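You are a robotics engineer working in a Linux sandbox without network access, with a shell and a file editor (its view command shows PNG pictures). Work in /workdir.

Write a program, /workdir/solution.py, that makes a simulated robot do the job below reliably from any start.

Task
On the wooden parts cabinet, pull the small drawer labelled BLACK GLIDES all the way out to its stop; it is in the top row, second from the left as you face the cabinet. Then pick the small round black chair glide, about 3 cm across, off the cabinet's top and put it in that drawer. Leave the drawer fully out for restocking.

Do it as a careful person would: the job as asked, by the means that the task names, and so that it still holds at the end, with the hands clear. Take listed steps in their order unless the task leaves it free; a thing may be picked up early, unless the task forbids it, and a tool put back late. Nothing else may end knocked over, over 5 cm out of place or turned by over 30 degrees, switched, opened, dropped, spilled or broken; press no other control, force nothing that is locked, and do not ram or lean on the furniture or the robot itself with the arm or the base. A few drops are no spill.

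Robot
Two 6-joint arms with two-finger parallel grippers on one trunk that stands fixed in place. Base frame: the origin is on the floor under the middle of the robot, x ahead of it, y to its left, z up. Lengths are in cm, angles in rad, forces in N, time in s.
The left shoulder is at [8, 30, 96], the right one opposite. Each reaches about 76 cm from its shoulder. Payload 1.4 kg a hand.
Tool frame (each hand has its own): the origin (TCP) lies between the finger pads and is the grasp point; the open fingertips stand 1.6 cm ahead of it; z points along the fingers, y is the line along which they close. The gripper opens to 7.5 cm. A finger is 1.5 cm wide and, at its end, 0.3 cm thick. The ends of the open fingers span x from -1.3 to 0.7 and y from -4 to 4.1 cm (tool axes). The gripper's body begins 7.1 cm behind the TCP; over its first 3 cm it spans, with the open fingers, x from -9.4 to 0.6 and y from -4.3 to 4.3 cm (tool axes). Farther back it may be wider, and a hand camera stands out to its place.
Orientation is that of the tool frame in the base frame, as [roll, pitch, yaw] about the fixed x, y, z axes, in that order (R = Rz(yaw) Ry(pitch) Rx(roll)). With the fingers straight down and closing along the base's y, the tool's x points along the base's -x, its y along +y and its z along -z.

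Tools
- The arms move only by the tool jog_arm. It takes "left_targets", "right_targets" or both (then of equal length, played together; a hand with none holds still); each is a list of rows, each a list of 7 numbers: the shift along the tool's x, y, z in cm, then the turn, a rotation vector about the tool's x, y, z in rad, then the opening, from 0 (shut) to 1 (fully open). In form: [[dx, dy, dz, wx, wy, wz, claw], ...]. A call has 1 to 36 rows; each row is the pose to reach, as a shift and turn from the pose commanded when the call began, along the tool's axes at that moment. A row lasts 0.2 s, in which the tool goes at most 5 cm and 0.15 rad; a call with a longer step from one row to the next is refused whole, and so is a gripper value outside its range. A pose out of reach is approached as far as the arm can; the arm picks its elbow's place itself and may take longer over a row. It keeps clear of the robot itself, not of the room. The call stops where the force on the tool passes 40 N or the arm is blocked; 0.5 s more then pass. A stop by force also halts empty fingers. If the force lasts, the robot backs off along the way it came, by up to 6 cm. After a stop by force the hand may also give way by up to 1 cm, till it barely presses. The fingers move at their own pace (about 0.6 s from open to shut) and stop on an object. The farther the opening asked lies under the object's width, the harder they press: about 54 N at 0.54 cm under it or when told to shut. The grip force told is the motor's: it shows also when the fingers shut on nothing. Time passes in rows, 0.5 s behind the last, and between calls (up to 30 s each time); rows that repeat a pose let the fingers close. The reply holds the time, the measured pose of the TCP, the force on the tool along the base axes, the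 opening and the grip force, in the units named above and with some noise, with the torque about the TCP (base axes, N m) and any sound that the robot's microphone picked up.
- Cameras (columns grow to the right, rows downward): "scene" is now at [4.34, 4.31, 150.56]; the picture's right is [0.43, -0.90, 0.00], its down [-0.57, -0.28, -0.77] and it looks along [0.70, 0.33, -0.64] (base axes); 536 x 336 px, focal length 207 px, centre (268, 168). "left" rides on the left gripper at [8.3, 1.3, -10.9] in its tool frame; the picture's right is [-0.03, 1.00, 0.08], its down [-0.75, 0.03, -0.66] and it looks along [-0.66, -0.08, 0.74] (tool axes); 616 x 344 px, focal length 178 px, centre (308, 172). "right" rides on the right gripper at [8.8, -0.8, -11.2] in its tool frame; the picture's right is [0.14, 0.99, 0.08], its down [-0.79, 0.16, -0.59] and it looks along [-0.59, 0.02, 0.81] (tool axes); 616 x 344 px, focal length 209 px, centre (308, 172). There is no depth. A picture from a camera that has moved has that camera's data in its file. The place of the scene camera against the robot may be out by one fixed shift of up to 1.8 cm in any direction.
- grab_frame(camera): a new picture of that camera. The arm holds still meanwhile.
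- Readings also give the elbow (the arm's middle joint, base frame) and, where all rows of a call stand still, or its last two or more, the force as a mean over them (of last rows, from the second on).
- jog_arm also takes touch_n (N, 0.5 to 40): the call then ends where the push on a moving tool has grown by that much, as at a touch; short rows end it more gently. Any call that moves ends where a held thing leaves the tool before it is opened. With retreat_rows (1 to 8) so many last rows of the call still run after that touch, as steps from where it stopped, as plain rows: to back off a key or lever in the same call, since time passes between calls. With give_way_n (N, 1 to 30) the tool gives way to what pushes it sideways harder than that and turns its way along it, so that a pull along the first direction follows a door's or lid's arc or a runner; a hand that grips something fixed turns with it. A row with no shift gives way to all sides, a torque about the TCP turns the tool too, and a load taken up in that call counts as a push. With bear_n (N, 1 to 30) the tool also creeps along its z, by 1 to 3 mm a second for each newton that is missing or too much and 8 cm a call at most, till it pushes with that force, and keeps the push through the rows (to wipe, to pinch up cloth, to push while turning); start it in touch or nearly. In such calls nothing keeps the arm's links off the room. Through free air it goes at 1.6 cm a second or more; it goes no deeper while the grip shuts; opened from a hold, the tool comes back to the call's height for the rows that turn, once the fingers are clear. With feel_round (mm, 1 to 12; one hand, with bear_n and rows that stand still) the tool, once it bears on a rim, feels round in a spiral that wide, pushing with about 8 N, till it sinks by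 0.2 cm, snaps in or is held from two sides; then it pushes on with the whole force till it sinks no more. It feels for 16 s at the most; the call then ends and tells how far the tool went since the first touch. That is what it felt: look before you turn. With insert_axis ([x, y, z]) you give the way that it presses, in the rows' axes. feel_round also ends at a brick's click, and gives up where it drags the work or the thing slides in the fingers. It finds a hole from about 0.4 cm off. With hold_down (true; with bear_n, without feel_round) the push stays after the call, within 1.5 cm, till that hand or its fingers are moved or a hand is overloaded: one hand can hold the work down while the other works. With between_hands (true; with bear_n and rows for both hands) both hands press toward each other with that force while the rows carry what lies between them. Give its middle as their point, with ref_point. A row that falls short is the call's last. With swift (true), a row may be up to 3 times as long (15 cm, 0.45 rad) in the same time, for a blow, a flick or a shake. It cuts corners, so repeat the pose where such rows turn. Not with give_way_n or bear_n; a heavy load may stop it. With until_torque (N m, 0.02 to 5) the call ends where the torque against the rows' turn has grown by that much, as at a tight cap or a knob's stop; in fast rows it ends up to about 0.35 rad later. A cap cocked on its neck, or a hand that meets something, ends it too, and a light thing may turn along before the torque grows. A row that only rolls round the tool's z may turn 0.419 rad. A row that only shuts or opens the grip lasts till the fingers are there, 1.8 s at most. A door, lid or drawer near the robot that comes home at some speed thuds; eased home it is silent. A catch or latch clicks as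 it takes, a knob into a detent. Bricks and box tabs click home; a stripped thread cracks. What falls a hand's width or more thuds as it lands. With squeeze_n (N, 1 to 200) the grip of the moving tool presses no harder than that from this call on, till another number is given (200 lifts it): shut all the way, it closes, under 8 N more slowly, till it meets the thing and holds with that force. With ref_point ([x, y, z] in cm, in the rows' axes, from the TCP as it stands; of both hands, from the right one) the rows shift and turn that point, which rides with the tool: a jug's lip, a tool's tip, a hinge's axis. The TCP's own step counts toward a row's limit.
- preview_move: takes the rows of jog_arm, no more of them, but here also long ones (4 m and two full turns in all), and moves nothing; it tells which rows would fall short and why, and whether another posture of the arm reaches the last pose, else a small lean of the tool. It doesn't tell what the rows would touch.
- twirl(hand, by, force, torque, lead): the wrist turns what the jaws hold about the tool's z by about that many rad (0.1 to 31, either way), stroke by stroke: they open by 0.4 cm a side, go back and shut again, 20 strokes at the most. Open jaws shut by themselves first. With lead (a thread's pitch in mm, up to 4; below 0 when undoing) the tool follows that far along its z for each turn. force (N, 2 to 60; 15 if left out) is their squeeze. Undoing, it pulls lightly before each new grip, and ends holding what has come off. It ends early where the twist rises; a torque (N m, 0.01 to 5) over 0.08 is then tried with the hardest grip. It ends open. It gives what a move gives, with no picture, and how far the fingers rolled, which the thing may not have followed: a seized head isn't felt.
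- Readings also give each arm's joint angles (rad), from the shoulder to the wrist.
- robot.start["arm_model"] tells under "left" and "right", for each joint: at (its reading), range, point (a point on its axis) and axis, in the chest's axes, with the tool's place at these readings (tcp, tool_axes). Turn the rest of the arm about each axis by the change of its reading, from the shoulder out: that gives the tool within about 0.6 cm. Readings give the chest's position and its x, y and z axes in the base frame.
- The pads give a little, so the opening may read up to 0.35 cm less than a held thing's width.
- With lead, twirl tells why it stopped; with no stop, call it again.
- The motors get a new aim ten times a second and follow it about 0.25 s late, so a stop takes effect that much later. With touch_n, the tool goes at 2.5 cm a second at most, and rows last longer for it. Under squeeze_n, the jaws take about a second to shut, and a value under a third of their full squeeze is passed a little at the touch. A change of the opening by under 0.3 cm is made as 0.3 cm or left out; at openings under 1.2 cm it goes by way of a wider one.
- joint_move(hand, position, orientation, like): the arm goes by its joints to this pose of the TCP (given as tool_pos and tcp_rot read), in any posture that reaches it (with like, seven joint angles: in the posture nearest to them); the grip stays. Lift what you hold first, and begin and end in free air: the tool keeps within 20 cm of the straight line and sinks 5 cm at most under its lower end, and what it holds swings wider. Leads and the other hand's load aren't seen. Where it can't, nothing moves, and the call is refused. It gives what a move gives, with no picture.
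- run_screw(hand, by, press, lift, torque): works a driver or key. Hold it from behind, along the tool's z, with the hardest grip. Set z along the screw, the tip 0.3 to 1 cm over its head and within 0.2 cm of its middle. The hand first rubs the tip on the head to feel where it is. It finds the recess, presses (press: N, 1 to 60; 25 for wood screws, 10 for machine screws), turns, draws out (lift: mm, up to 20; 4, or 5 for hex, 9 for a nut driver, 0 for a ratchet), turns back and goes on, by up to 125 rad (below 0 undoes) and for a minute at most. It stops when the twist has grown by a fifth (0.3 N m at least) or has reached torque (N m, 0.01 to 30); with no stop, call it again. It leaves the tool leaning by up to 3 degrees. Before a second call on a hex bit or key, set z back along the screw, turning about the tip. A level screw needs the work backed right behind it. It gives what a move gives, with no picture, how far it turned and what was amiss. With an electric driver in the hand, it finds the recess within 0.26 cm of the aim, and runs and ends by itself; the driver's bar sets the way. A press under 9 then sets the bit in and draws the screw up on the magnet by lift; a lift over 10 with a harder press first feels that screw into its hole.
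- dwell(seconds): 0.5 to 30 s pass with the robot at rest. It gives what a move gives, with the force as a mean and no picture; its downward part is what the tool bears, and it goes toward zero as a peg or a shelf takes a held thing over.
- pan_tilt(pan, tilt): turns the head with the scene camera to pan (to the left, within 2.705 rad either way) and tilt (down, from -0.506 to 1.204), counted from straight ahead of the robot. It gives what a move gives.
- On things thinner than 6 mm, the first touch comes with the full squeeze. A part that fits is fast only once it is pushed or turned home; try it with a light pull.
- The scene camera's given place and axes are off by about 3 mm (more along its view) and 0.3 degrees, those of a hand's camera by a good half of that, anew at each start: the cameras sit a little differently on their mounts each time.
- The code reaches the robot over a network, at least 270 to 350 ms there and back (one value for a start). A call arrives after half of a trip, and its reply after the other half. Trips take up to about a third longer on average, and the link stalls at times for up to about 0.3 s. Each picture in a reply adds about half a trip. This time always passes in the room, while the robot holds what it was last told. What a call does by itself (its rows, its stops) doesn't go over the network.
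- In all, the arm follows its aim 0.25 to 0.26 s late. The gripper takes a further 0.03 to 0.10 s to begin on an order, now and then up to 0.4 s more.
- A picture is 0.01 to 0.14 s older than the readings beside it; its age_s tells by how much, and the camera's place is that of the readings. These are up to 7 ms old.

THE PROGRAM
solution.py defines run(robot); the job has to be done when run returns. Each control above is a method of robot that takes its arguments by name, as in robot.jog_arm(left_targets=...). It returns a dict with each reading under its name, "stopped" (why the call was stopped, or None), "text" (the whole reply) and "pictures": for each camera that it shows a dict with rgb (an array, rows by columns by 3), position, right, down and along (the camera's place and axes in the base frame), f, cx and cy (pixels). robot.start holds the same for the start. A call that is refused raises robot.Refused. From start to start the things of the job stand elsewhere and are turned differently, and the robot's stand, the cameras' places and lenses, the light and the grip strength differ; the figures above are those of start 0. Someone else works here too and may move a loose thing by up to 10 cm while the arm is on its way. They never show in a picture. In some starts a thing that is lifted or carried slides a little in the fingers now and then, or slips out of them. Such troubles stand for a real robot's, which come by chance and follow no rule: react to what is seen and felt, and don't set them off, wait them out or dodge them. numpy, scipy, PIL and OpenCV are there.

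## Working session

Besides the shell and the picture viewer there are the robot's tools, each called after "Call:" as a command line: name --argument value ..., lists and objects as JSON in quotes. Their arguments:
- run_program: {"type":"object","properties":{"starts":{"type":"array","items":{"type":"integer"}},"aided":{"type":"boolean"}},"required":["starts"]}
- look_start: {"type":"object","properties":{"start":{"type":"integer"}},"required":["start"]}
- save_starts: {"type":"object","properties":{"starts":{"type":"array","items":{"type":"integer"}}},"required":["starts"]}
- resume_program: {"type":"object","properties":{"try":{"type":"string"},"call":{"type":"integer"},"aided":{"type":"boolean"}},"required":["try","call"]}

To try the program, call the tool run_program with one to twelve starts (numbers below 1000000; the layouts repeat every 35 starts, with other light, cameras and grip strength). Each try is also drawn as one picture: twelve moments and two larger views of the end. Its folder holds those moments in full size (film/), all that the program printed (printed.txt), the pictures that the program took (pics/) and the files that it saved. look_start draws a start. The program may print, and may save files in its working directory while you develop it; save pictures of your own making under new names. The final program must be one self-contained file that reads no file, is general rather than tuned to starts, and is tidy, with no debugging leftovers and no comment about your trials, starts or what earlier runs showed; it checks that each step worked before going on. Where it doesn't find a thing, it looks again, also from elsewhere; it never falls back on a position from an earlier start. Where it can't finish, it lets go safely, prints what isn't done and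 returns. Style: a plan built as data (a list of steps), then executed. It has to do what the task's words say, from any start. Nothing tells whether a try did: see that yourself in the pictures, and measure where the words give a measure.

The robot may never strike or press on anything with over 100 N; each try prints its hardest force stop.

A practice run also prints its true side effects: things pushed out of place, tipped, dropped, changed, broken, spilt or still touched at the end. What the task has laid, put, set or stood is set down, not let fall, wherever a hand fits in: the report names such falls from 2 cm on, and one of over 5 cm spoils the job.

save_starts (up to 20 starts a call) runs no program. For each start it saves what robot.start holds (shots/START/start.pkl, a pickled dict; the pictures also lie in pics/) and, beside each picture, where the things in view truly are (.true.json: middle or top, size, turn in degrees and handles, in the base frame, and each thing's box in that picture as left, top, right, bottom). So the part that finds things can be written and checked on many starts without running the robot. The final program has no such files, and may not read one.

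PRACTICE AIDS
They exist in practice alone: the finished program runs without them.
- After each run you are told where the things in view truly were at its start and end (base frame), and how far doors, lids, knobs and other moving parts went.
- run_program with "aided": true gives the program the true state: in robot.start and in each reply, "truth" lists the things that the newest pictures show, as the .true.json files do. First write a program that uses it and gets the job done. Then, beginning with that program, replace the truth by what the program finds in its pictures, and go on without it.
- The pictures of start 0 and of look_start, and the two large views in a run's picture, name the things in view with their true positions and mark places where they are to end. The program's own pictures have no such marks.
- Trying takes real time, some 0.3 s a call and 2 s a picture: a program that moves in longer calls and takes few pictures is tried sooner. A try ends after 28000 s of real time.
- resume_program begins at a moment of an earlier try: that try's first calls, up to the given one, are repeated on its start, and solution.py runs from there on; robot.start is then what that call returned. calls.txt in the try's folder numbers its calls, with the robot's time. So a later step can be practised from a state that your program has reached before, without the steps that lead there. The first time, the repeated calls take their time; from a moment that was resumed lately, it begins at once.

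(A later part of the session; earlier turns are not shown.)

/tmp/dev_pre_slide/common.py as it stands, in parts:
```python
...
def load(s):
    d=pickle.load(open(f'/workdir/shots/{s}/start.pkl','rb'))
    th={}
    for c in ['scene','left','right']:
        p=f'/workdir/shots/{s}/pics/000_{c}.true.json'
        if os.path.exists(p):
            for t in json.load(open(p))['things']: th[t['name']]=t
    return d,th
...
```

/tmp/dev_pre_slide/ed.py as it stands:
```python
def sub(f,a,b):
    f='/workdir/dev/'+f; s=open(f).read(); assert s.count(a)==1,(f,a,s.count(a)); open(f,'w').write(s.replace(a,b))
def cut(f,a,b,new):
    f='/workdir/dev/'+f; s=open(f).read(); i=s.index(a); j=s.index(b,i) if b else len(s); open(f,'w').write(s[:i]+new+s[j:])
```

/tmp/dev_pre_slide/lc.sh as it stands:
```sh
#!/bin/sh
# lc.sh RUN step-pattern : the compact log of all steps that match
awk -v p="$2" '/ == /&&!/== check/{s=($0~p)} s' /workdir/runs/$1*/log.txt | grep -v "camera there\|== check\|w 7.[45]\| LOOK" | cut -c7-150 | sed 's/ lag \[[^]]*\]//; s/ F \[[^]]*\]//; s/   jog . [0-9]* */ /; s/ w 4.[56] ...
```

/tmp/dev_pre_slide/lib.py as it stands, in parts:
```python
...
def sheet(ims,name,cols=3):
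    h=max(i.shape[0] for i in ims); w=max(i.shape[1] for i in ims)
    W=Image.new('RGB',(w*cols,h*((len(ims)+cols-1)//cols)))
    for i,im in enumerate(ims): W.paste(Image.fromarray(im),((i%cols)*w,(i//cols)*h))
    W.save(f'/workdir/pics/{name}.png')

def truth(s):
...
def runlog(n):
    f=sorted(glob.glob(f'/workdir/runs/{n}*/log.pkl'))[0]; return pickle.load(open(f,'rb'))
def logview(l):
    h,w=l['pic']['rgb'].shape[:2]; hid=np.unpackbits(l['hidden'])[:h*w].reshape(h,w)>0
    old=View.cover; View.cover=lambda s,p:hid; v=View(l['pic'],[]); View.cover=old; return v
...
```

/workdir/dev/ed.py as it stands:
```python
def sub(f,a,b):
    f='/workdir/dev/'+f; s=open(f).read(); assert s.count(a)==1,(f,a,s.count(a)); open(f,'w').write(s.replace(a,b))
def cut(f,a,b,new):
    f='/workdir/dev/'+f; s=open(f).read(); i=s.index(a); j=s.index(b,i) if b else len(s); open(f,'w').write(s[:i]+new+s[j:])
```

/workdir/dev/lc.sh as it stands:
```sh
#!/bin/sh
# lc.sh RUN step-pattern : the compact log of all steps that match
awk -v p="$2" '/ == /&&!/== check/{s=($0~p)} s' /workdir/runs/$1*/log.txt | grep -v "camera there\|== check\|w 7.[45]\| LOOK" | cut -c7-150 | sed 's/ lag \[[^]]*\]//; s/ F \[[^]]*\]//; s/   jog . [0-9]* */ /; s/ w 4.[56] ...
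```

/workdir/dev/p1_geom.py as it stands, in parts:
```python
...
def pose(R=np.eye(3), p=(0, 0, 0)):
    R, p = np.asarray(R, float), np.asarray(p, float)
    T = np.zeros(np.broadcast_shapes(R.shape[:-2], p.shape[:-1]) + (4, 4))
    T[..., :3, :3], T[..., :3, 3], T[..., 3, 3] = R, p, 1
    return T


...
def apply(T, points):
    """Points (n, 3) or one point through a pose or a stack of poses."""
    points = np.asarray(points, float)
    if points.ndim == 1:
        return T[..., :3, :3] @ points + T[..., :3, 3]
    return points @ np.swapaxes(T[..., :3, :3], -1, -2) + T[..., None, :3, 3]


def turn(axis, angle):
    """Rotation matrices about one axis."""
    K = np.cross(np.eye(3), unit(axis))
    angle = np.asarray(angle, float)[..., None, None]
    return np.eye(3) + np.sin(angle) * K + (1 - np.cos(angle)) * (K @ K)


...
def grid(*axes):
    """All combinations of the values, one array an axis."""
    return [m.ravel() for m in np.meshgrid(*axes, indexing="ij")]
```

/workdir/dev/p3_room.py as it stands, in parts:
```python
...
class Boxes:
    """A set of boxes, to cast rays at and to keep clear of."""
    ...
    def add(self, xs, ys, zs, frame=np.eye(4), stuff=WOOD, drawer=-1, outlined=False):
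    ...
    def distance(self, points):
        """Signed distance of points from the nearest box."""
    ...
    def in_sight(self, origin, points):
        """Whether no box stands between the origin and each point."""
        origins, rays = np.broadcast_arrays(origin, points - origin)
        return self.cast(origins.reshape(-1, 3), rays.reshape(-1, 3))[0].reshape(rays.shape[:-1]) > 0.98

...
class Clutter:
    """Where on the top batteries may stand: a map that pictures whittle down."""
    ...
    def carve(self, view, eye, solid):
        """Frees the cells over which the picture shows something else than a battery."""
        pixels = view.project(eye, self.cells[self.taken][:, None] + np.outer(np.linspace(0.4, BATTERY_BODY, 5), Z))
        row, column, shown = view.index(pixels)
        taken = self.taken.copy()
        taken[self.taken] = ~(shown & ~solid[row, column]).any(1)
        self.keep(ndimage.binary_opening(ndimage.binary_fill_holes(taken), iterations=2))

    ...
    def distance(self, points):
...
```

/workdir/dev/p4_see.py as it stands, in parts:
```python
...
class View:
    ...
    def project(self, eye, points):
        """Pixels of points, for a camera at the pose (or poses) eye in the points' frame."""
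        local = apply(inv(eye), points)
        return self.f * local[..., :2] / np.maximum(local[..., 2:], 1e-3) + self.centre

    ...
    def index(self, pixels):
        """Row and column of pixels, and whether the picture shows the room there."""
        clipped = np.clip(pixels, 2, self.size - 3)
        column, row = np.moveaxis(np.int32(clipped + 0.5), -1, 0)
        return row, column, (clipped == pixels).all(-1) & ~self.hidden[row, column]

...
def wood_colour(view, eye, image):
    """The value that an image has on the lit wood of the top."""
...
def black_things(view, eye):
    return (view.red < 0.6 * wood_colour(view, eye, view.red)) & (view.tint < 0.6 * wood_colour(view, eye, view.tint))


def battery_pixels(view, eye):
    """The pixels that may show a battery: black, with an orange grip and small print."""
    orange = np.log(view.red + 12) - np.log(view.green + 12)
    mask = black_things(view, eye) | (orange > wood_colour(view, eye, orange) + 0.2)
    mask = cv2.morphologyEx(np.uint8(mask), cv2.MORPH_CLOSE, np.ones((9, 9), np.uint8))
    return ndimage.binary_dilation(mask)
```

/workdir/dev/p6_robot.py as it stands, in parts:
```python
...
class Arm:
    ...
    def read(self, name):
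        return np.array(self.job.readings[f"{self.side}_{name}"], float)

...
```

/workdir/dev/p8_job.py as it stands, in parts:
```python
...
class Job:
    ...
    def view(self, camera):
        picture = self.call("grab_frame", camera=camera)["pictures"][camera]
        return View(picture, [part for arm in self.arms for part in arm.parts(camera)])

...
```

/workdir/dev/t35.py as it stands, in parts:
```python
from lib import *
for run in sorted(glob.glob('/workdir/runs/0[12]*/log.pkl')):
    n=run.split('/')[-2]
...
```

Call:
run_program --starts '[15,50,85,120]'

```text
start 15: the program ran to its end; ended at 435 s after 144 calls; force stops 0; side effects: none; picture: runs/027_start15/film.png
truly, at the start (base frame, cm): black glides drawer middle [64.9, -0.1, 88.0], slid to 0.0 (shut 0.0, open 16.4); speaker battery middle [60.9, 10.7, 101.2], turned -104.0 degrees; white glides drawer middle [66.1, 13.9, 88.0], slid to 0.0 (shut 0.0, open 16.4); grey glides drawer middle [62.5, -28.0, 88.0], slid to 0.0 (shut 0.0, open 16.4); beech plugs ten drawer middle [66.1, 13.9, 79.5], slid to 0.0 (shut 0.0, open 16.4); beige glides drawer middle [61.4, -41.9, 88.0], slid to 0.0 (shut 0.0, open 16.4); beech plugs sixteen drawer middle [62.5, -28.0, 79.5], slid to 0.0 (shut 0.0, open 16.4); beech knobs twenty-five drawer middle [59.6, -27.7, 71.0], slid to 3.0 (shut 0.0, open 16.4); beech keys sixty drawer middle [63.5, 14.1, 71.0], slid to 2.56 (shut 0.0, open 16.4); beech keys forty drawer middle [61.4, -41.9, 79.5], slid to 0.0 (shut 0.0, open 16.4); speaker battery middle [60.0, -17.2, 101.2], turned -95.0 degrees; brown glides drawer middle [61.1, -13.8, 88.0], slid to 2.65 (shut 0.0, open 16.4); beech knobs thirty drawer middle [58.6, -41.7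, 71.0], slid to 2.78 (shut 0.0, open 16.4); twenty-five millimetre beech knob middle [60.5, -27.8, 70.4], turned -100.0 degrees; battery charger middle [60.6, -48.0, 99.0], turned -95.0 degrees; six millimetre beech shim middle [58.2, 14.6, 60.8], turned -97.0 degrees
truly, at the end (base frame, cm): black glides drawer middle [48.6, 1.3, 88.0], slid to 16.39 (shut 0.0, open 16.4); felt glide middle [45.1, 1.8, 86.8], turned 115.0 degrees; cab a top [49.6, 1.2, 86.0], turned -95.0 degrees
truly, parts that move: black glides drawer slides from 0 (shut) to 164 (open) mm: 0 at the start, 0 to 164 on the way, 163.9 at the end; white glides drawer slides from 0 (shut) to 164 (open) mm: 0 at the start, 0 to 0 on the way, 0 at the end; grey glides drawer slides from 0 (shut) to 164 (open) mm: 0 at the start, 0 to 0 on the way, 0 at the end; beech plugs ten drawer slides from 0 (shut) to 164 (open) mm: 0 at the start, 0 to 0 on the way, 0 at the end; beige glides drawer slides from 0 (shut) to 164 (open) mm: 0 at the start, 0 to 0 on the way, 0 at the end; beech plugs sixteen drawer slides from 0 (shut) to 164 (open) mm: 0 at the start, 0 to 0 on the way, 0 at the end; beech knobs twenty-five drawer slides from 0 (shut) to 164 (open) mm: 30 at the start, 30 to 30 on the way, 30 at the end; beech keys sixty drawer slides from 0 (shut) to 164 (open) mm: 25.6 at the start, 25.6 to 25.6 on the way, 25.6 at the end
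put back what was moved: the battery's handle is not in the fingers
Done: the glide lies in the drawer, and the drawer is fully out.

start 50: the program ran to its end; ended at 590 s after 149 calls; force stops 0; side effects: none; picture: runs/027_start50/film.png
truly, at the start (base frame, cm): black glides drawer middle [64.9, -0.1, 88.0], slid to 0.0 (shut 0.0, open 16.4); felt glide middle [70.6, 11.5, 96.9], turned -171.0 degrees; twenty-five millimetre beech knob middle [54.7, -27.3, 70.4], turned -98.0 degrees; speaker battery middle [60.9, 10.7, 101.2], turned -104.0 degrees; white glides drawer middle [66.1, 13.9, 88.0], slid to 0.0 (shut 0.0, open 16.4); grey glides drawer middle [62.5, -28.0, 88.0], slid to 0.0 (shut 0.0, open 16.4); beech plugs ten drawer middle [66.1, 13.9, 79.5], slid to 0.0 (shut 0.0, open 16.4); beige glides drawer middle [61.4, -41.9, 88.0], slid to 0.0 (shut 0.0, open 16.4); beech plugs sixteen drawer middle [62.5, -28.0, 79.5], slid to 0.0 (shut 0.0, open 16.4); beech knobs twenty-five drawer middle [59.6, -27.7, 71.0], slid to 3.0 (shut 0.0, open 16.4); beech keys forty drawer middle [61.4, -41.9, 79.5], slid to 0.0 (shut 0.0, open 16.4); speaker battery middle [60.0, -17.2, 101.2], turned -95.0 degrees; beech keys sixty drawer middle [63.5, 14.1, 71.0], slid to 2.56 (shut 0.0, open 16.4); brown glides drawer middle [61.1, -13.8, 88.0], slid to 2.65 (shut 0.0, open 16.4); beech knobs thirty drawer middle [58.6, -41.7, 71.0], slid to 2.78 (shut 0.0, open 16.4); twenty-five millimetre beech knob middle [60.5, -27.8, 70.4], turned -100.0 degrees
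truly, at the end (base frame, cm): black glides drawer middle [48.6, 1.3, 88.0], slid to 16.4 (shut 0.0, open 16.4); cab a top [49.6, 1.2, 86.0], turned -95.0 degrees; speaker battery middle [60.0, -17.2, 101.2], turned -95.0 degrees
truly, parts that move: black glides drawer slides from 0 (shut) to 164 (open) mm: 0 at the start, 0 to 164 on the way, 164 at the end; white glides drawer slides from 0 (shut) to 164 (open) mm: 0 at the start, 0 to 0 on the way, 0 at the end; grey glides drawer slides from 0 (shut) to 164 (open) mm: 0 at the start, 0 to 0 on the way, 0 at the end; beech plugs ten drawer slides from 0 (shut) to 164 (open) mm: 0 at the start, 0 to 0 on the way, 0 at the end; beige glides drawer slides from 0 (shut) to 164 (open) mm: 0 at the start, 0 to 0 on the way, 0 at the end; beech plugs sixteen drawer slides from 0 (shut) to 164 (open) mm: 0 at the start, 0 to 0 on the way, 0 at the end; beech knobs twenty-five drawer slides from 0 (shut) to 164 (open) mm: 30 at the start, 30 to 30 on the way, 30 at the end; beech keys forty drawer slides from 0 (shut) to 164 (open) mm: 0 at the start, 0 to 0 on the way, 0 at the end
pick the glide up: no hand can bring the glide to the drawer
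draw the glide within reach: no hand can get at the glide
draw the glide within reach: no hand can get at the glide
draw the glide within reach: no hand can get at the glide
pick the glide up: no hand can bring the glide to the drawer
draw the glide within reach: no hand can get at the glide
draw the glide within reach: no hand can get at the glide
pick the glide up: no hand can bring the glide to the drawer
draw the glide within reach: no hand can get at the glide
draw the glide within reach: no hand can get at the glide
pick the glide up: no hand can bring the glide to the drawer
draw the glide within reach: no hand can get at the glide
Not done: draw the glide within reach; pick the glide up; carry the glide to the drawer; set the glide down in it; put back what was moved; leave the drawer fully out; take the hands away.

start 85: the program ran to its end; ended at 478 s after 162 calls; force stops 0; side effects: none; picture: runs/027_start85/film.png
truly, at the start (base frame, cm): black glides drawer middle [64.9, -0.1, 88.0], slid to 0.0 (shut 0.0, open 16.4); twenty-five millimetre beech knob middle [54.7, -27.3, 70.4], turned -98.0 degrees; speaker battery middle [60.9, 10.7, 101.2], turned -104.0 degrees; white glides drawer middle [66.1, 13.9, 88.0], slid to 0.0 (shut 0.0, open 16.4); grey glides drawer middle [62.5, -28.0, 88.0], slid to 0.0 (shut 0.0, open 16.4); beech plugs ten drawer middle [66.1, 13.9, 79.5], slid to 0.0 (shut 0.0, open 16.4); beige glides drawer middle [61.4, -41.9, 88.0], slid to 0.0 (shut 0.0, open 16.4); beech plugs sixteen drawer middle [62.5, -28.0, 79.5], slid to 0.0 (shut 0.0, open 16.4); sixty millimetre beech tenon key middle [59.5, 12.0, 69.5], turned -8.0 degrees; beech knobs twenty-five drawer middle [59.6, -27.7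, 71.0], slid to 3.0 (shut 0.0, open 16.4); speaker battery middle [60.0, -17.2, 101.2], turned -95.0 degrees; beech keys forty drawer middle [61.4, -41.9, 79.5], slid to 0.0 (shut 0.0, open 16.4); beech keys sixty drawer middle [63.5, 14.1, 71.0], slid to 2.56 (shut 0.0, open 16.4); brown glides drawer middle [61.1, -13.8, 88.0], slid to 2.65 (shut 0.0, open 16.4); twenty-five millimetre beech knob middle [60.5, -27.8, 70.4], turned -100.0 degrees; beech knobs thirty drawer middle [58.6, -41.7, 71.0], slid to 2.78 (shut 0.0, open 16.4)
truly, at the end (base frame, cm): black glides drawer middle [48.6, 1.3, 88.0], slid to 16.4 (shut 0.0, open 16.4); felt glide middle [45.6, 0.5, 86.8], turned 123.0 degrees; cab a top [49.6, 1.2, 86.0], turned -95.0 degrees; speaker battery middle [60.0, -17.2, 101.2], turned -95.0 degrees
truly, parts that move: black glides drawer slides from 0 (shut) to 164 (open) mm: 0 at the start, 0 to 164 on the way, 164 at the end; white glides drawer slides from 0 (shut) to 164 (open) mm: 0 at the start, 0 to 0 on the way, 0 at the end; grey glides drawer slides from 0 (shut) to 164 (open) mm: 0 at the start, 0 to 0 on the way, 0 at the end; beech plugs ten drawer slides from 0 (shut) to 164 (open) mm: 0 at the start, 0 to 0 on the way, 0 at the end; beige glides drawer slides from 0 (shut) to 164 (open) mm: 0 at the start, 0 to 0 on the way, 0 at the end; beech plugs sixteen drawer slides from 0 (shut) to 164 (open) mm: 0 at the start, 0 to 0 on the way, 0 at the end; beech knobs twenty-five drawer slides from 0 (shut) to 164 (open) mm: 30 at the start, 30 to 30 on the way, 30 at the end; beech keys forty drawer slides from 0 (shut) to 164 (open) mm: 0 at the start, 0 to 0 on the way, 0 at the end
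put back what was moved: the battery's handle is not in the fingers
put back what was moved: the battery's handle is not in the fingers
Done: the glide lies in the drawer, and the drawer is fully out.

start 120: the program ran to its end; ended at 1143 s after 327 calls; force stops 0; side effects: battery was pushed out of place; picture: runs/027_start120/film.png
truly, at the start (base frame, cm): black glides drawer middle [64.9, -0.1, 88.0], slid to 0.0 (shut 0.0, open 16.4); speaker battery middle [60.9, 10.7, 101.2], turned -104.0 degrees; white glides drawer middle [66.1, 13.9, 88.0], slid to 0.0 (shut 0.0, open 16.4); grey glides drawer middle [62.5, -28.0, 88.0], slid to 0.0 (shut 0.0, open 16.4); beech plugs ten drawer middle [66.1, 13.9, 79.5], slid to 0.0 (shut 0.0, open 16.4); beige glides drawer middle [61.4, -41.9, 88.0], slid to 0.0 (shut 0.0, open 16.4); beech plugs sixteen drawer middle [62.5, -28.0, 79.5], slid to 0.0 (shut 0.0, open 16.4); beech knobs twenty-five drawer middle [59.6, -27.7, 71.0], slid to 3.0 (shut 0.0, open 16.4); beech keys sixty drawer middle [63.5, 14.1, 71.0], slid to 2.56 (shut 0.0, open 16.4); beech keys forty drawer middle [61.4, -41.9, 79.5], slid to 0.0 (shut 0.0, open 16.4); speaker battery middle [60.0, -17.2, 101.2], turned -95.0 degrees; brown glides drawer middle [61.1, -13.8, 88.0], slid to 2.65 (shut 0.0, open 16.4); beech knobs thirty drawer middle [58.6, -41.7, 71.0], slid to 2.78 (shut 0.0, open 16.4); twenty-five millimetre beech knob middle [60.5, -27.8, 70.4], turned -100.0 degrees; battery charger middle [60.6, -48.0, 99.0], turned -95.0 degrees; six millimetre beech shim middle [58.2, 14.6, 60.8], turned -97.0 degrees
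truly, at the end (base frame, cm): black glides drawer middle [48.6, 1.3, 88.0], slid to 16.38 (shut 0.0, open 16.4); felt glide middle [45.2, 1.5, 86.8], turned 126.0 degrees; cab a top [49.6, 1.2, 86.0], turned -95.0 degrees; speaker battery middle [54.3, 9.3, 101.2], turned -138.0 degrees; speaker battery middle [60.0, -17.2, 101.2], turned -95.0 degrees
truly, parts that move: black glides drawer slides from 0 (shut) to 164 (open) mm: 0 at the start, 0 to 164 on the way, 163.8 at the end; white glides drawer slides from 0 (shut) to 164 (open) mm: 0 at the start, 0 to 0 on the way, 0 at the end; grey glides drawer slides from 0 (shut) to 164 (open) mm: 0 at the start, 0 to 0 on the way, 0 at the end; beech plugs ten drawer slides from 0 (shut) to 164 (open) mm: 0 at the start, 0 to 0 on the way, 0 at the end; beige glides drawer slides from 0 (shut) to 164 (open) mm: 0 at the start, 0 to 0 on the way, 0 at the end; beech plugs sixteen drawer slides from 0 (shut) to 164 (open) mm: 0 at the start, 0 to 0 on the way, 0 at the end; beech knobs twenty-five drawer slides from 0 (shut) to 164 (open) mm: 30 at the start, 30 to 30 on the way, 30 at the end; beech keys sixty drawer slides from 0 (shut) to 164 (open) mm: 25.6 at the start, 25.6 to 25.6 on the way, 25.6 at the end
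pick the glide up: no hand can bring the glide to the drawer
draw the glide within reach: the left hand was held up 3.4 cm from its aim
draw the glide within reach: the left hand was held up 1.2 cm from its aim
draw the glide within reach: the left hand was held up 0.7 cm from its aim
draw the glide within reach: the left hand was held up 1.0 cm from its aim
draw the glide within reach: the left hand was held up 2.8 cm from its aim
draw the glide within reach: the glide no longer lies where it was seen
draw the glide within reach: the glide no longer lies where it was seen
Done: the glide lies in the drawer, and the drawer is fully out.
```

```bash
cd /workdir/dev; f() { ./lc.sh $1 "$3" | sed 's/ w -\?0\.[0-9]* *//g; s/== [^|]*|//; s/CHOOSE[^(]*//; s/,(.r.,[^)]*)\]//g; s/|GLIDE [0-9]* [^|]* 0\.[0-5][0-9]*$//' | cut -c1-${2:-700}; }; f 027_start15 900 "make room|put back"; echo; f 027_start85 400 "put back" | sed 's/.*\(.\{230\}\)$/\1/'; echo;  f 027_start50 400 "make room" | head -2; echo; f 027_start120 900 "make room"
```

```text
 GLIDE 7 [-13.56,3.99,0] 0.34|GLIDE 8 [-11.95,17.08,0] 0.86|GLIDE 9 [-11.88,17.37,0] 0.57|GLIDE 10 [-12.8,17.28,0] 0.78|('l',1.5,-0.86) -> l [[-11,7,10],[-5,5,10]]|[-25.9,-38.14,3.5]|[-11.25,4.03,15.44]|T [-10.9,4.99,13.64]|T [-10.69,6.14,11.36]|[-10.56,6.65,10.48]|[-10.55,6.87,10.39]|[-10.43,6.91,10.04]|[-10.43,6.92,10.03] w 1.6 |[-10.71,6.48,10.5] w 1.57 |[-5.29,4.08,10.64] w 1.57 |[-4.22,5.44,13.87]stopped in row 4 (left hand): the held thing left the tool; the commanded pos|[-4.22,5.38,14.08]|T [-4.86,2.37,20.02]|[-13.53,-6.03,22.27]|GLIDE 12 [-11.98,17.02,0] 0.85|GLIDE 13 [-11.88,17.13,0] 0.86|GLIDE 14 [-12.27,17.84,0] 0.67
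[0.19,-14.19,5.24]|[-4.56,2.58,15.74]|T [-4.47,3.61,14.13]|T [-4.16,4.78,11.87]|[-4.36,5.52,10.78]|[-4.34,5.55,10.14]|[-4.56,5.62,10.12] w 1.57 |[-4.41,5.41,10.77] w 1.57 |[-9.43,6.55,12.79]stopped in row 17 (left hand): the held thing left the tool; the commanded|[-9.43,6.54,12.82]|T [-10.02,3.75,18.39]|FAILED 0 the battery's handle is not in the fingers

10.32] w 1.59 |[-4.58,3.27,10.67] w 1.59 |[-7.03,5.22,12.95]stopped in row 10 (left hand): the held thing left the tool; the commanded pos|[-6.99,5.15,12.96]|T [-7.54,2.24,18.55]|FAILED 0 the battery's handle is not in the fingers
-6.95,5.25,10.2]|[-6.43,5.16,10.18] w 1.59 |[-6.67,5.2,12.06]stopped in row 9 (left hand): the held thing left the tool; the commanded pos|[-6.68,5.19,12.06]|T [-7.31,2.61,17.48]|FAILED 1 the battery's handle is not in the fingers
.07]|T [-6.69,4.46,11.98]|[-6.77,5.2,11.01]|[-6.67,5.29,10.5]|[-6.65,5.47,9.99]|[-6.48,5.57,9.96] w 1.59 |[-6.77,4.73,10.32] w 1.59 |[-10.54,5.89,10.64] w 1.59 |[-10.27,7.56,10.11] w 1.59 |[-10.05,8.34,12.78]|T [-10.72,5.75,21.79]

 GLIDE 8 [6.91,5.21,0] 0.33|GLIDE 9 [-2.91,17.3,0] 0.67|GLIDE 10 [-11.77,17.17,0] 0.83|GLIDE 11 [-13.8,27.73,0] 0.48|('l',1.5,-1.15) -> l [[-10,7,10],[-18,10,10]]|[-6.17,-16.06,14.67]|[-11.24,4.12,15.58]|T [-10.82,5.27,13.77]|T [-10.4,6.53,11.18]|[-10.27,6.85,10.37]|[-10.2,6.98,10.08]|[-10.33,7.1,10.08] w 1.56 |[-10.38,6.78,10.42] w 1.56 |[-17.6,9.34,11.01] w 1.56 |[-17.95,10.04,10.26] w 1.56 |[-1

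 GLIDE 7 [-2.56,18.15,0] 0.65|GLIDE 8 [-3.99,17,0] 0.7|GLIDE 9 [-11.83,17.09,0] 0.82|GLIDE 10 [9.5,27.08,0] 0.67
GLIDE 13 [-4.2,20.05,0] 0.61|GLIDE 14 [0.13,18.57,0] 0.68|GLIDE 15 [-15.78,12.91,0] 0.55|GLIDE 16 [-12.04,17.09,0] 0.82
GLIDE 20 [-12.01,17.07,0] 0.82|GLIDE 21 [-11.86,17.1,0] 0.82|GLIDE 22 [-11.84,17.04,0] 0.85|GLIDE 23 [-12,17.19,0] 0.82
GLIDE 28 [-12.14,17.01,0] 0.81|GLIDE 29 [-11.89,17.07,0] 0.8|GLIDE 30 [-12.05,17.05,0] 0.83
GLIDE 37 [-12,17.01,0] 0.82|GLIDE 38 [-11.75,17.29,0] 0.8|GLIDE 39 [-11.97,17.2,0] 0.83
GLIDE 45 [-12.16,17.02,0] 0.82|GLIDE 46 [-11.99,17.05,0] 0.82|GLIDE 47 [-12.16,16.99,0] 0.84|GLIDE 48 [-12.19,17.22,0] 0.79
GLIDE 53 [-12.01,17.04,0] 0.82|GLIDE 54 [-11.92,17.02,0] 0.82|GLIDE 55 [-12.1,16.94,0] 0.82|GLIDE 56 [-13.28,17.37,0] 0.63
GLIDE 62 [-12.09,16.98,0] 0.81|GLIDE 63 [-11.84,17.02,0] 0.81|GLIDE 64 [-12.13,16.99,0] 0.84
GLIDE 71 [-11.79,17.03,0] 0.82|GLIDE 72 [-12.12,17.02,0] 0.84|GLIDE 73 [-12.11,17.26,0] 0.76|GLIDE 74 [-12.53,17.15,0] 0.75
```

```bash
cd /workdir/dev; cat > t38.py <<'E'
from lib import *
def cmap(c,S=1):
    im=np.uint8(np.dstack([c.taken*200+30]*3))[::-1,:260]; return cv2.resize(im,None,fx=S,fy=S,interpolation=0)
def panel(l,c):
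    v=logview(l); m=battery_pixels(v,l['eye']); c.carve(v,l['eye'],m); im=np.uint8(v.rgb).copy()
    cv2.drawContours(im,cv2.findContours(np.uint8(m),cv2.RETR_LIST,cv2.CHAIN_APPROX_SIMPLE)[0],-1,(0,255,0),1)
    k=cmap(c)[25:-25,30:]; im[-k.shape[0]:,-k.shape[1]:]=k; return im
if __name__=='__main__':
    st,L=runlog(sys.argv[1]); ims=[]
    for grp in eval(sys.argv[2]):
        c=Clutter(); ims+=[panel(L[i],c) for i in grp]
    sheet(ims,'a',2)
E
python3 t38.py 027_start120 "[[7,8,9,10],[13,14]]"
```

```text
(no output)
```

View /workdir/pics/a.png

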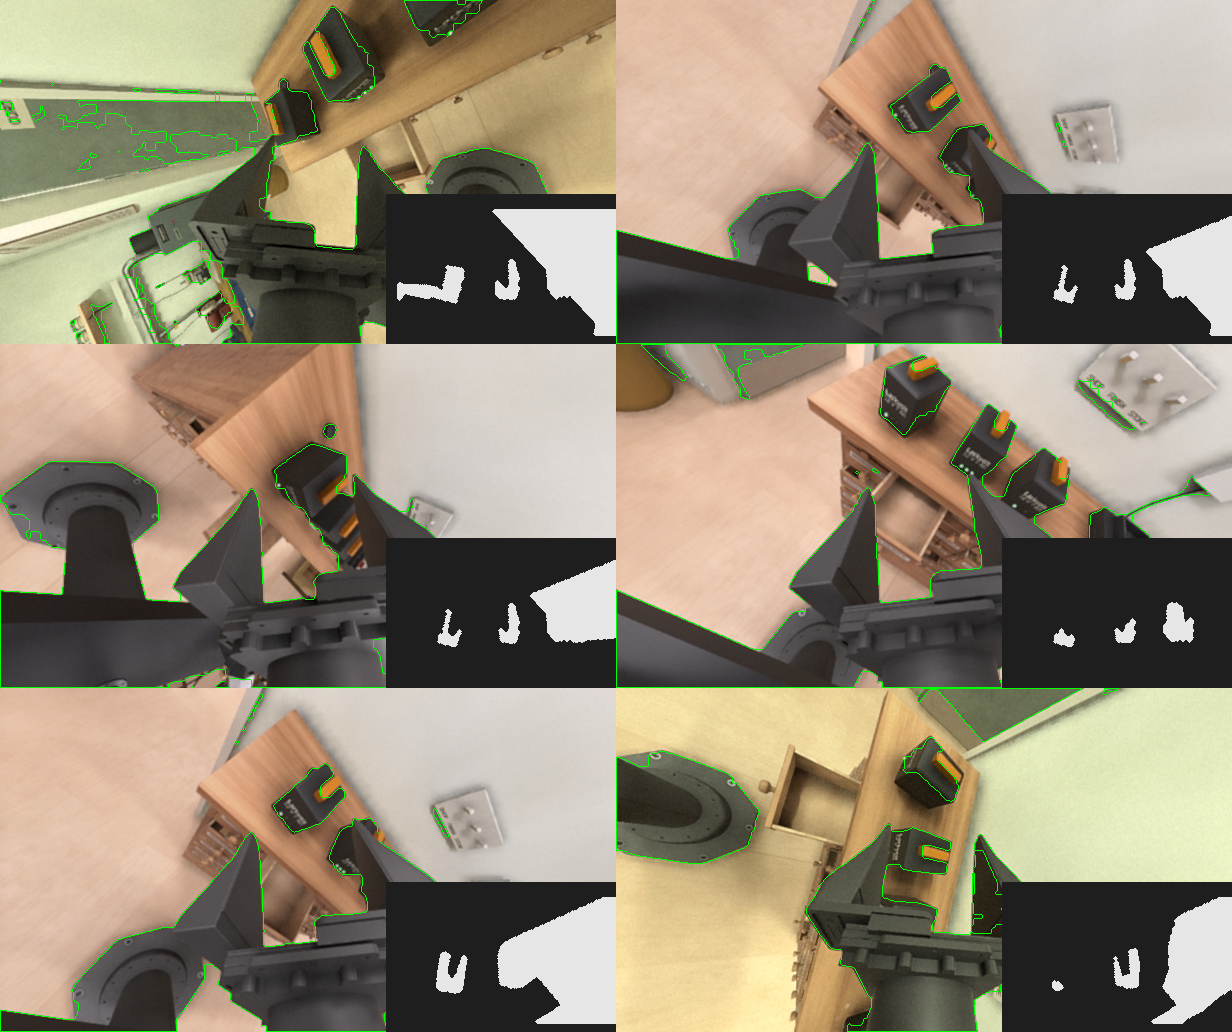

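```bash
cd /workdir/dev; cat > t39.py <<'E'
from lib import *
def surveys():
    seen=set()
    for run in sorted(glob.glob('/workdir/runs/0[12]*/log.pkl'))[::-1]:
        n=run.split('/')[-2]; s=int(n.split('start')[1])
        if n<'015' or s in seen: continue
        try: st,L=pickle.load(open(run,'rb'))
        except Exception: continue
        seen.add(s); V=[l for l in L if l['width']>7 and l['eye'][2,3]>18 and l['q']>.5][:4]
        yield n,s,V
if __name__=='__main__':
  for n,s,V in surveys():
    d,C,g,B=truth(s%35); o=[]
    for l in V[:3]:
        v=logview(l); e=l['eye']; H=np.array([[x,y,9.9]+k*turn(Z,np.radians(a))[:,1] for x,y,a in B for k in (-1.5,0,1.5)])
        if not len(H): continue
        r,c,sh=v.index(v.project(e,H)); sh&=v.red[r,c]>90
        if not sh.any(): continue
        og=np.log(v.red+12)-np.log(v.green+12); w=wood_colour(v,e,v.tint)
        x,y=grid(np.arange(-23,20,.5),np.arange(-2,26,.5)); R,Cc,S=v.index(v.project(e,np.c_[x,y,0*x])); bb=Boxes()
        for x_,y_,a in B: bb.add((-4.5,4.5),(-6,6),(0,11),pose(turn(Z,np.radians(a)),(x_,y_,0)))
        S&=bb.in_sight(e[:3,3],np.c_[x,y,0*x])&(x<5)
        o.append(f'w{w:.2f} w98 {np.percentile(v.tint[R,Cc][S],98)-w:+.2f} h{np.median(v.tint[r,c][sh])-w:+.2f} rg{np.median(og[r,c][sh])-wood_colour(v,e,og):+.2f}')
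    if o: print(s,' | '.join(o))
E
python3 t39.py
```

```text
85 w1.04 w98 +0.07 h+0.81 rg+0.26 | w1.05 w98 +0.07 h+0.81 rg+0.26
50 w0.55 w98 +0.03 h+0.63 rg+0.28 | w0.55 w98 +0.03 h+0.70 rg+0.29 | w0.54 w98 +0.74 h+0.68 rg+0.27
15 w0.71 w98 +0.04 h+0.70 rg+0.28 | w0.71 w98 +0.03 h+0.80 rg+0.28 | w0.71 w98 +0.03 h+0.56 rg+0.25
120 w0.61 w98 +0.03 h+0.79 rg+0.15 | w0.60 w98 +0.03 h+0.90 rg+0.15 | w0.67 w98 +0.72 h+0.74 rg+0.16
58 w0.68 w98 +0.05 h+0.60 rg+0.22 | w0.67 w98 +0.04 h+0.63 rg+0.24 | w0.65 w98 +0.05 h+0.16 rg+0.16
34 w0.71 w98 +0.04 h+0.70 rg+0.20 | w0.71 w98 +0.04 h+0.85 rg+0.22 | w0.71 w98 +0.03 h+0.80 rg+0.22
33 w0.69 w98 +0.04 h+0.68 rg+0.19 | w0.67 w98 +0.05 h+0.68 rg+0.19 | w0.66 w98 +0.03 h+0.70 rg+0.18
32 w0.83 w98 +0.03 h+0.94 rg+0.25 | w0.83 w98 +0.03 h+0.94 rg+0.24 | w0.83 w98 +0.05 h+0.62 rg+0.19
30 w0.67 w98 +0.04 h+1.13 rg+0.25 | w0.68 w98 +0.03 h+0.92 rg+0.23 | w0.63 w98 +0.03 h+0.43 rg+0.15
28 w0.80 w98 +0.04 h+0.49 rg+0.11 | w0.81 w98 +0.04 h+0.81 rg+0.13 | w0.77 w98 +0.06 h+0.19 rg+0.07
27 w0.73 w98 +0.04 h+0.44 rg+0.14 | w0.73 w98 +0.04 h+0.60 rg+0.16 | w0.71 w98 +0.05 h+0.29 rg+0.12
31 w0.61 w98 +0.02 h+0.65 rg+0.20 | w0.61 w98 +0.02 h+0.63 rg+0.20 | w0.64 w98 +0.03 h+0.63 rg+0.20
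19 w0.70 w98 +0.04 h+0.74 rg+0.11 | w0.67 w98 +0.04 h+0.43 rg+0.10
24 w0.64 w98 +0.06 h+0.68 rg+0.27 | w0.64 w98 +0.06 h+0.57 rg+0.25 | w0.64 w98 +0.06 h+0.73 rg+0.27
9 w0.72 w98 +0.04 h+0.31 rg+0.23 | w0.75 w98 +0.03 h+0.46 rg+0.26 | w0.70 w98 +0.04 h+0.25 rg+0.21
5 w0.64 w98 +0.10 h+0.01 rg+0.17 | w0.71 w98 +0.05 h+0.17 rg+0.24 | w0.61 w98 +0.04 h+0.28 rg+0.26
10 w0.90 w98 +0.03 h+0.69 rg+0.16 | w0.91 w98 +0.03 h+0.71 rg+0.16 | w0.89 w98 +0.01 h+0.59 rg+0.15
7 w0.68 w98 +0.03 h+0.40 rg+0.14 | w0.68 w98 +0.03 h+0.41 rg+0.16 | w0.68 w98 +0.03 h+0.38 rg+0.15
6 w0.85 w98 +0.25 h+0.35 rg+0.28 | w0.84 w98 +0.22 h+0.20 rg+0.27
4 w0.66 w98 +0.05 h+0.09 rg+0.14
3 w0.55 w98 +0.02 h+0.51 rg+0.08 | w0.55 w98 +0.03 h+0.48 rg+0.07 | w0.65 w98 +0.03 h+0.57 rg+0.10
```

```bash
cd /workdir/dev; cat > t40.py <<'E'
from t39 import *
old=battery_pixels
def new(view,eye):
    orange = view.tint + 2*(np.log(view.red + 12) - np.log(view.green + 12))
    mask = black_things(view, eye) | (orange > wood_colour(view, eye, orange) + 0.22)
    mask = cv2.morphologyEx(np.uint8(mask), cv2.MORPH_CLOSE, np.ones((9, 9), np.uint8))
    return ndimage.binary_dilation(mask)
for n,s,V in surveys():
    d,C,g,B=truth(s%35); B=[b for b in B if b[0]<35]
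    if not B or not V: continue
    o=f'{n} {len(V)}'
    for f in (old,new):
        c=Clutter()
        for l in V: v=logview(l); c.carve(v,l['eye'],f(v,l['eye']))
        u=[c.distance(apply(pose(turn(Z,np.radians(a)),(x,y,1)),np.array(grid(np.linspace(-3,3,7),np.linspace(-4.7,4.7,9),[0])).T)).max() for x,y,a in B]
        o+=' | '+' '.join(f'{x:.1f}' for x in u)+f' A{(c.taken&(c.cells[...,0]<9)).sum()/16:.0f}'
    print(o)
E
python3 t40.py
```

```text
Traceback (most recent call last):
  File "/workdir/dev/t40.py", line 14, in <module>
    for l in V: v=logview(l); c.carve(v,l['eye'],f(v,l['eye']))
                                                 ~^^^^^^^^^^^^
  File "/workdir/dev/p4_see.py", line 324, in battery_pixels
    mask = black_things(view, eye) | (orange > wood_colour(view, eye, orange) + 0.2)
           ~~~~~~~~~~~~^^^^^^^^^^^
  File "/workdir/dev/p4_see.py", line 318, in black_things
    return (view.red < 0.6 * wood_colour(view, eye, view.red)) & (view.tint < 0.6 * wood_colour(view, eye, view.tint))
                             ~~~~~~~~~~~^^^^^^^^^^^^^^^^^^^^^
  File "/workdir/dev/p4_see.py", line 311, in wood_colour
    raise Failed("the picture doesn't show the cabinet's top")
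lib.Failed: the picture doesn't show the cabinet's top
```

```bash
cd /workdir/dev; sed -i "s/l\['q'\]>.5\]\[:4\]/l['q']>.5 and (l.get('glides') and l['glides'][0][0][0][2,3]==0 or l is L[0] and l['eye'][0,3]<20)][:4]/" t39.py; sed -i "s/n<'015'/n<'018'/" t39.py; python3 t40.py
```

```text
027_start85 4 | 0.5 0.6 A133 | 0.5 0.6 A136
027_start50 4 | 1.4 0.3 A103 | 1.4 0.3 A105
027_start15 4 | 0.7 0.5 A124 | 0.7 0.5 A125
027_start120 4 | 4.4 1.5 A43 | 2.1 1.0 A94
025_start58 3 | 2.0 A120 | 0.6 A139
025_start34 4 | 0.6 0.6 0.5 A55 | 0.6 0.5 0.5 A57
025_start33 4 | 2.2 3.2 0.1 A90 | 0.6 0.7 0.1 A119
025_start32 3 | 1.0 0.5 0.4 A59 | 0.4 0.5 0.4 A64
025_start30 3 | 0.8 A77 | 0.8 A86
025_start28 3 | 4.6 A46 | 2.0 A117
025_start27 3 | 3.1 1.4 -0.2 A63 | 0.5 -0.5 -0.2 A93
025_start26 4 | 0.7 A125 | 0.7 A128
021_start31 3 | 1.4 0.9 0.1 A57 | 0.6 0.9 0.1 A63
021_start19 3 | 2.8 A54 | 0.4 A86
020_start12 3 | -1.0 A92 | -1.0 A101
019_start24 4 | 0.5 A73 | 0.5 A73
019_start17 3 | 0.0 -1.0 A60 | 0.0 -1.0 A61
018_start9 3 | 1.5 1.7 1.8 A76 | 1.4 1.6 1.6 A78
018_start8 4 | 0.3 A130 | 0.3 A133
018_start5 2 | 0.3 0.3 -0.3 A160 | 0.3 0.3 -0.3 A161
018_start10 4 | 5.2 1.2 -0.2 A17 | 1.6 0.9 -0.2 A46
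```

```bash
cd /workdir/dev; python3 - <<'E'
from ed import *
sub('p4_see.py','''    orange = np.log(view.red + 12) - np.log(view.green + 12)
    mask = black_things(view, eye) | (orange > wood_colour(view, eye, orange) + 0.2)
''','''    orange = view.tint + 2 * np.log((view.red + 12) / (view.green + 12))
    mask = black_things(view, eye) | (orange > wood_colour(view, eye, orange) + 0.22)
''')
E
cat > t41.py <<'E'
from t39 import *
ims=[]
for n,s,V in surveys():
    if s not in (120,28,50,9,10,31): continue
    d,C,g,B=truth(s%35); R=[]
    for l in V:
        c=Clutter(); v=logview(l); m=battery_pixels(v,l['eye']); c.carve(v,l['eye'],m)
        for x,y,a in B[:2]:
            F=apply(pose(turn(Z,np.radians(a)),(x,y,1)),np.array(grid(np.linspace(-3,3,7),np.linspace(-4.7,4.7,9),[0])).T); R.append((c.distance(F).max(),len(R),v,l,m,F))
    for u,_,v,l,m,F in sorted(R,reverse=True)[:2]:
        S=3; im=cv2.resize(np.uint8(v.rgb),None,fx=S,fy=S,interpolation=cv2.INTER_CUBIC); cv2.drawContours(im,cv2.findContours(cv2.resize(np.uint8(m),None,fx=S,fy=S,interpolation=0),cv2.RETR_LIST,1)[0],-1,(0,255,0),1)
        for z in (-.6,7.2):
            for p in (v.project(l['eye'],F[[0,8,54,62]]+z*Z)+.5)*S: cv2.circle(im,(int(p[0]),int(p[1])),2,(255,0,255),-1)
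        p=((v.project(l['eye'],F.mean(0)[None]+4*Z)[0])*S).astype(int); im=np.pad(im,((300,300),(300,300),(0,0)))[p[1]+160:p[1]+440,p[0]+160:p[0]+440].copy(); cv2.putText(im,f'{s} {u:.1f}',(4,14),0,.5,(255,0,0),1); ims.append(im)
sheet(ims,'a',4)
E
python3 t41.py
```

```text
(no output)
```

View /workdir/pics/a.png

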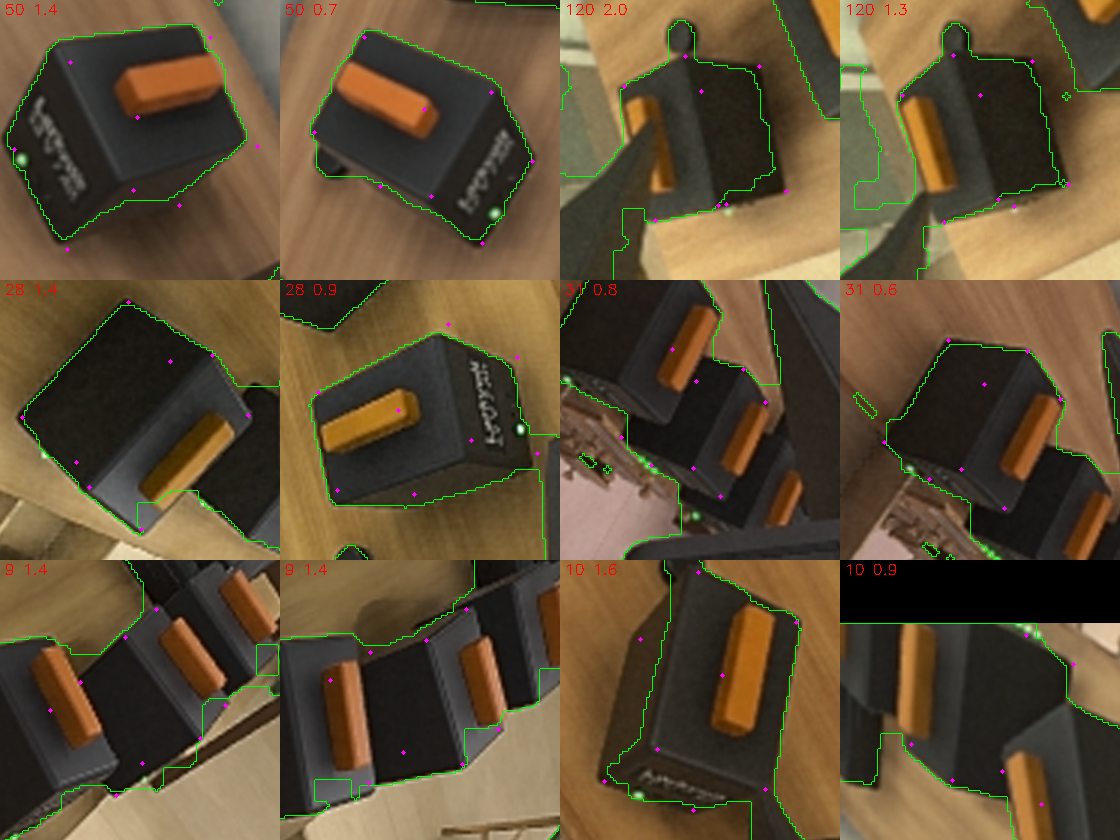

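```bash
cd /workdir/dev; python3 - <<'E'
import re
s=open('t40.py').read()
s=s.replace("    mask = black_things(view, eye) | (orange > wood_colour(view, eye, orange) + 0.22)\n","""    light, tint = (image / wood_colour(view, eye, image) for image in (view.red, view.tint))
    mask = (light < np.minimum(1.2 - tint, 0.9)) | (orange > wood_colour(view, eye, orange) + 0.22)
""")
open('t40.py','w').write(s)
E
python3 t40.py
```

```text
027_start85 4 | 0.5 0.6 A136 | 0.1 0.0 A162
027_start50 4 | 1.4 0.3 A105 | 0.9 0.0 A126
027_start15 4 | 0.7 0.5 A125 | 0.4 -0.2 A140
027_start120 4 | 2.1 1.0 A94 | 0.7 0.5 A128
025_start58 3 | 0.6 A139 | -0.2 A154
025_start34 4 | 0.6 0.5 0.5 A57 | 0.1 0.2 0.2 A68
025_start33 4 | 0.6 0.7 0.1 A119 | -0.1 0.2 -0.2 A136
025_start32 3 | 0.4 0.5 0.4 A64 | 0.3 0.1 -0.1 A71
025_start30 3 | 0.8 A86 | 0.3 A96
025_start28 3 | 2.0 A117 | 0.8 A131
025_start27 3 | 0.5 -0.5 -0.2 A93 | 0.1 -0.5 -0.5 A98
025_start26 4 | 0.7 A128 | 0.0 A157
021_start31 3 | 0.6 0.9 0.1 A63 | 0.2 0.2 0.1 A69
021_start19 3 | 0.4 A86 | -0.2 A92
020_start12 3 | -1.0 A101 | -1.0 A126
019_start24 4 | 0.5 A73 | -0.2 A94
019_start17 3 | 0.0 -1.0 A61 | -0.4 -1.0 A74
018_start9 3 | 1.4 1.6 1.6 A78 | 0.3 -0.1 0.3 A100
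018_start8 4 | 0.3 A133 | -0.2 A145
018_start5 2 | 0.3 0.3 -0.3 A161 | -0.3 -0.3 -0.3 A180
018_start10 4 | 1.6 0.9 -0.2 A46 | 0.1 0.4 -0.4 A67
```

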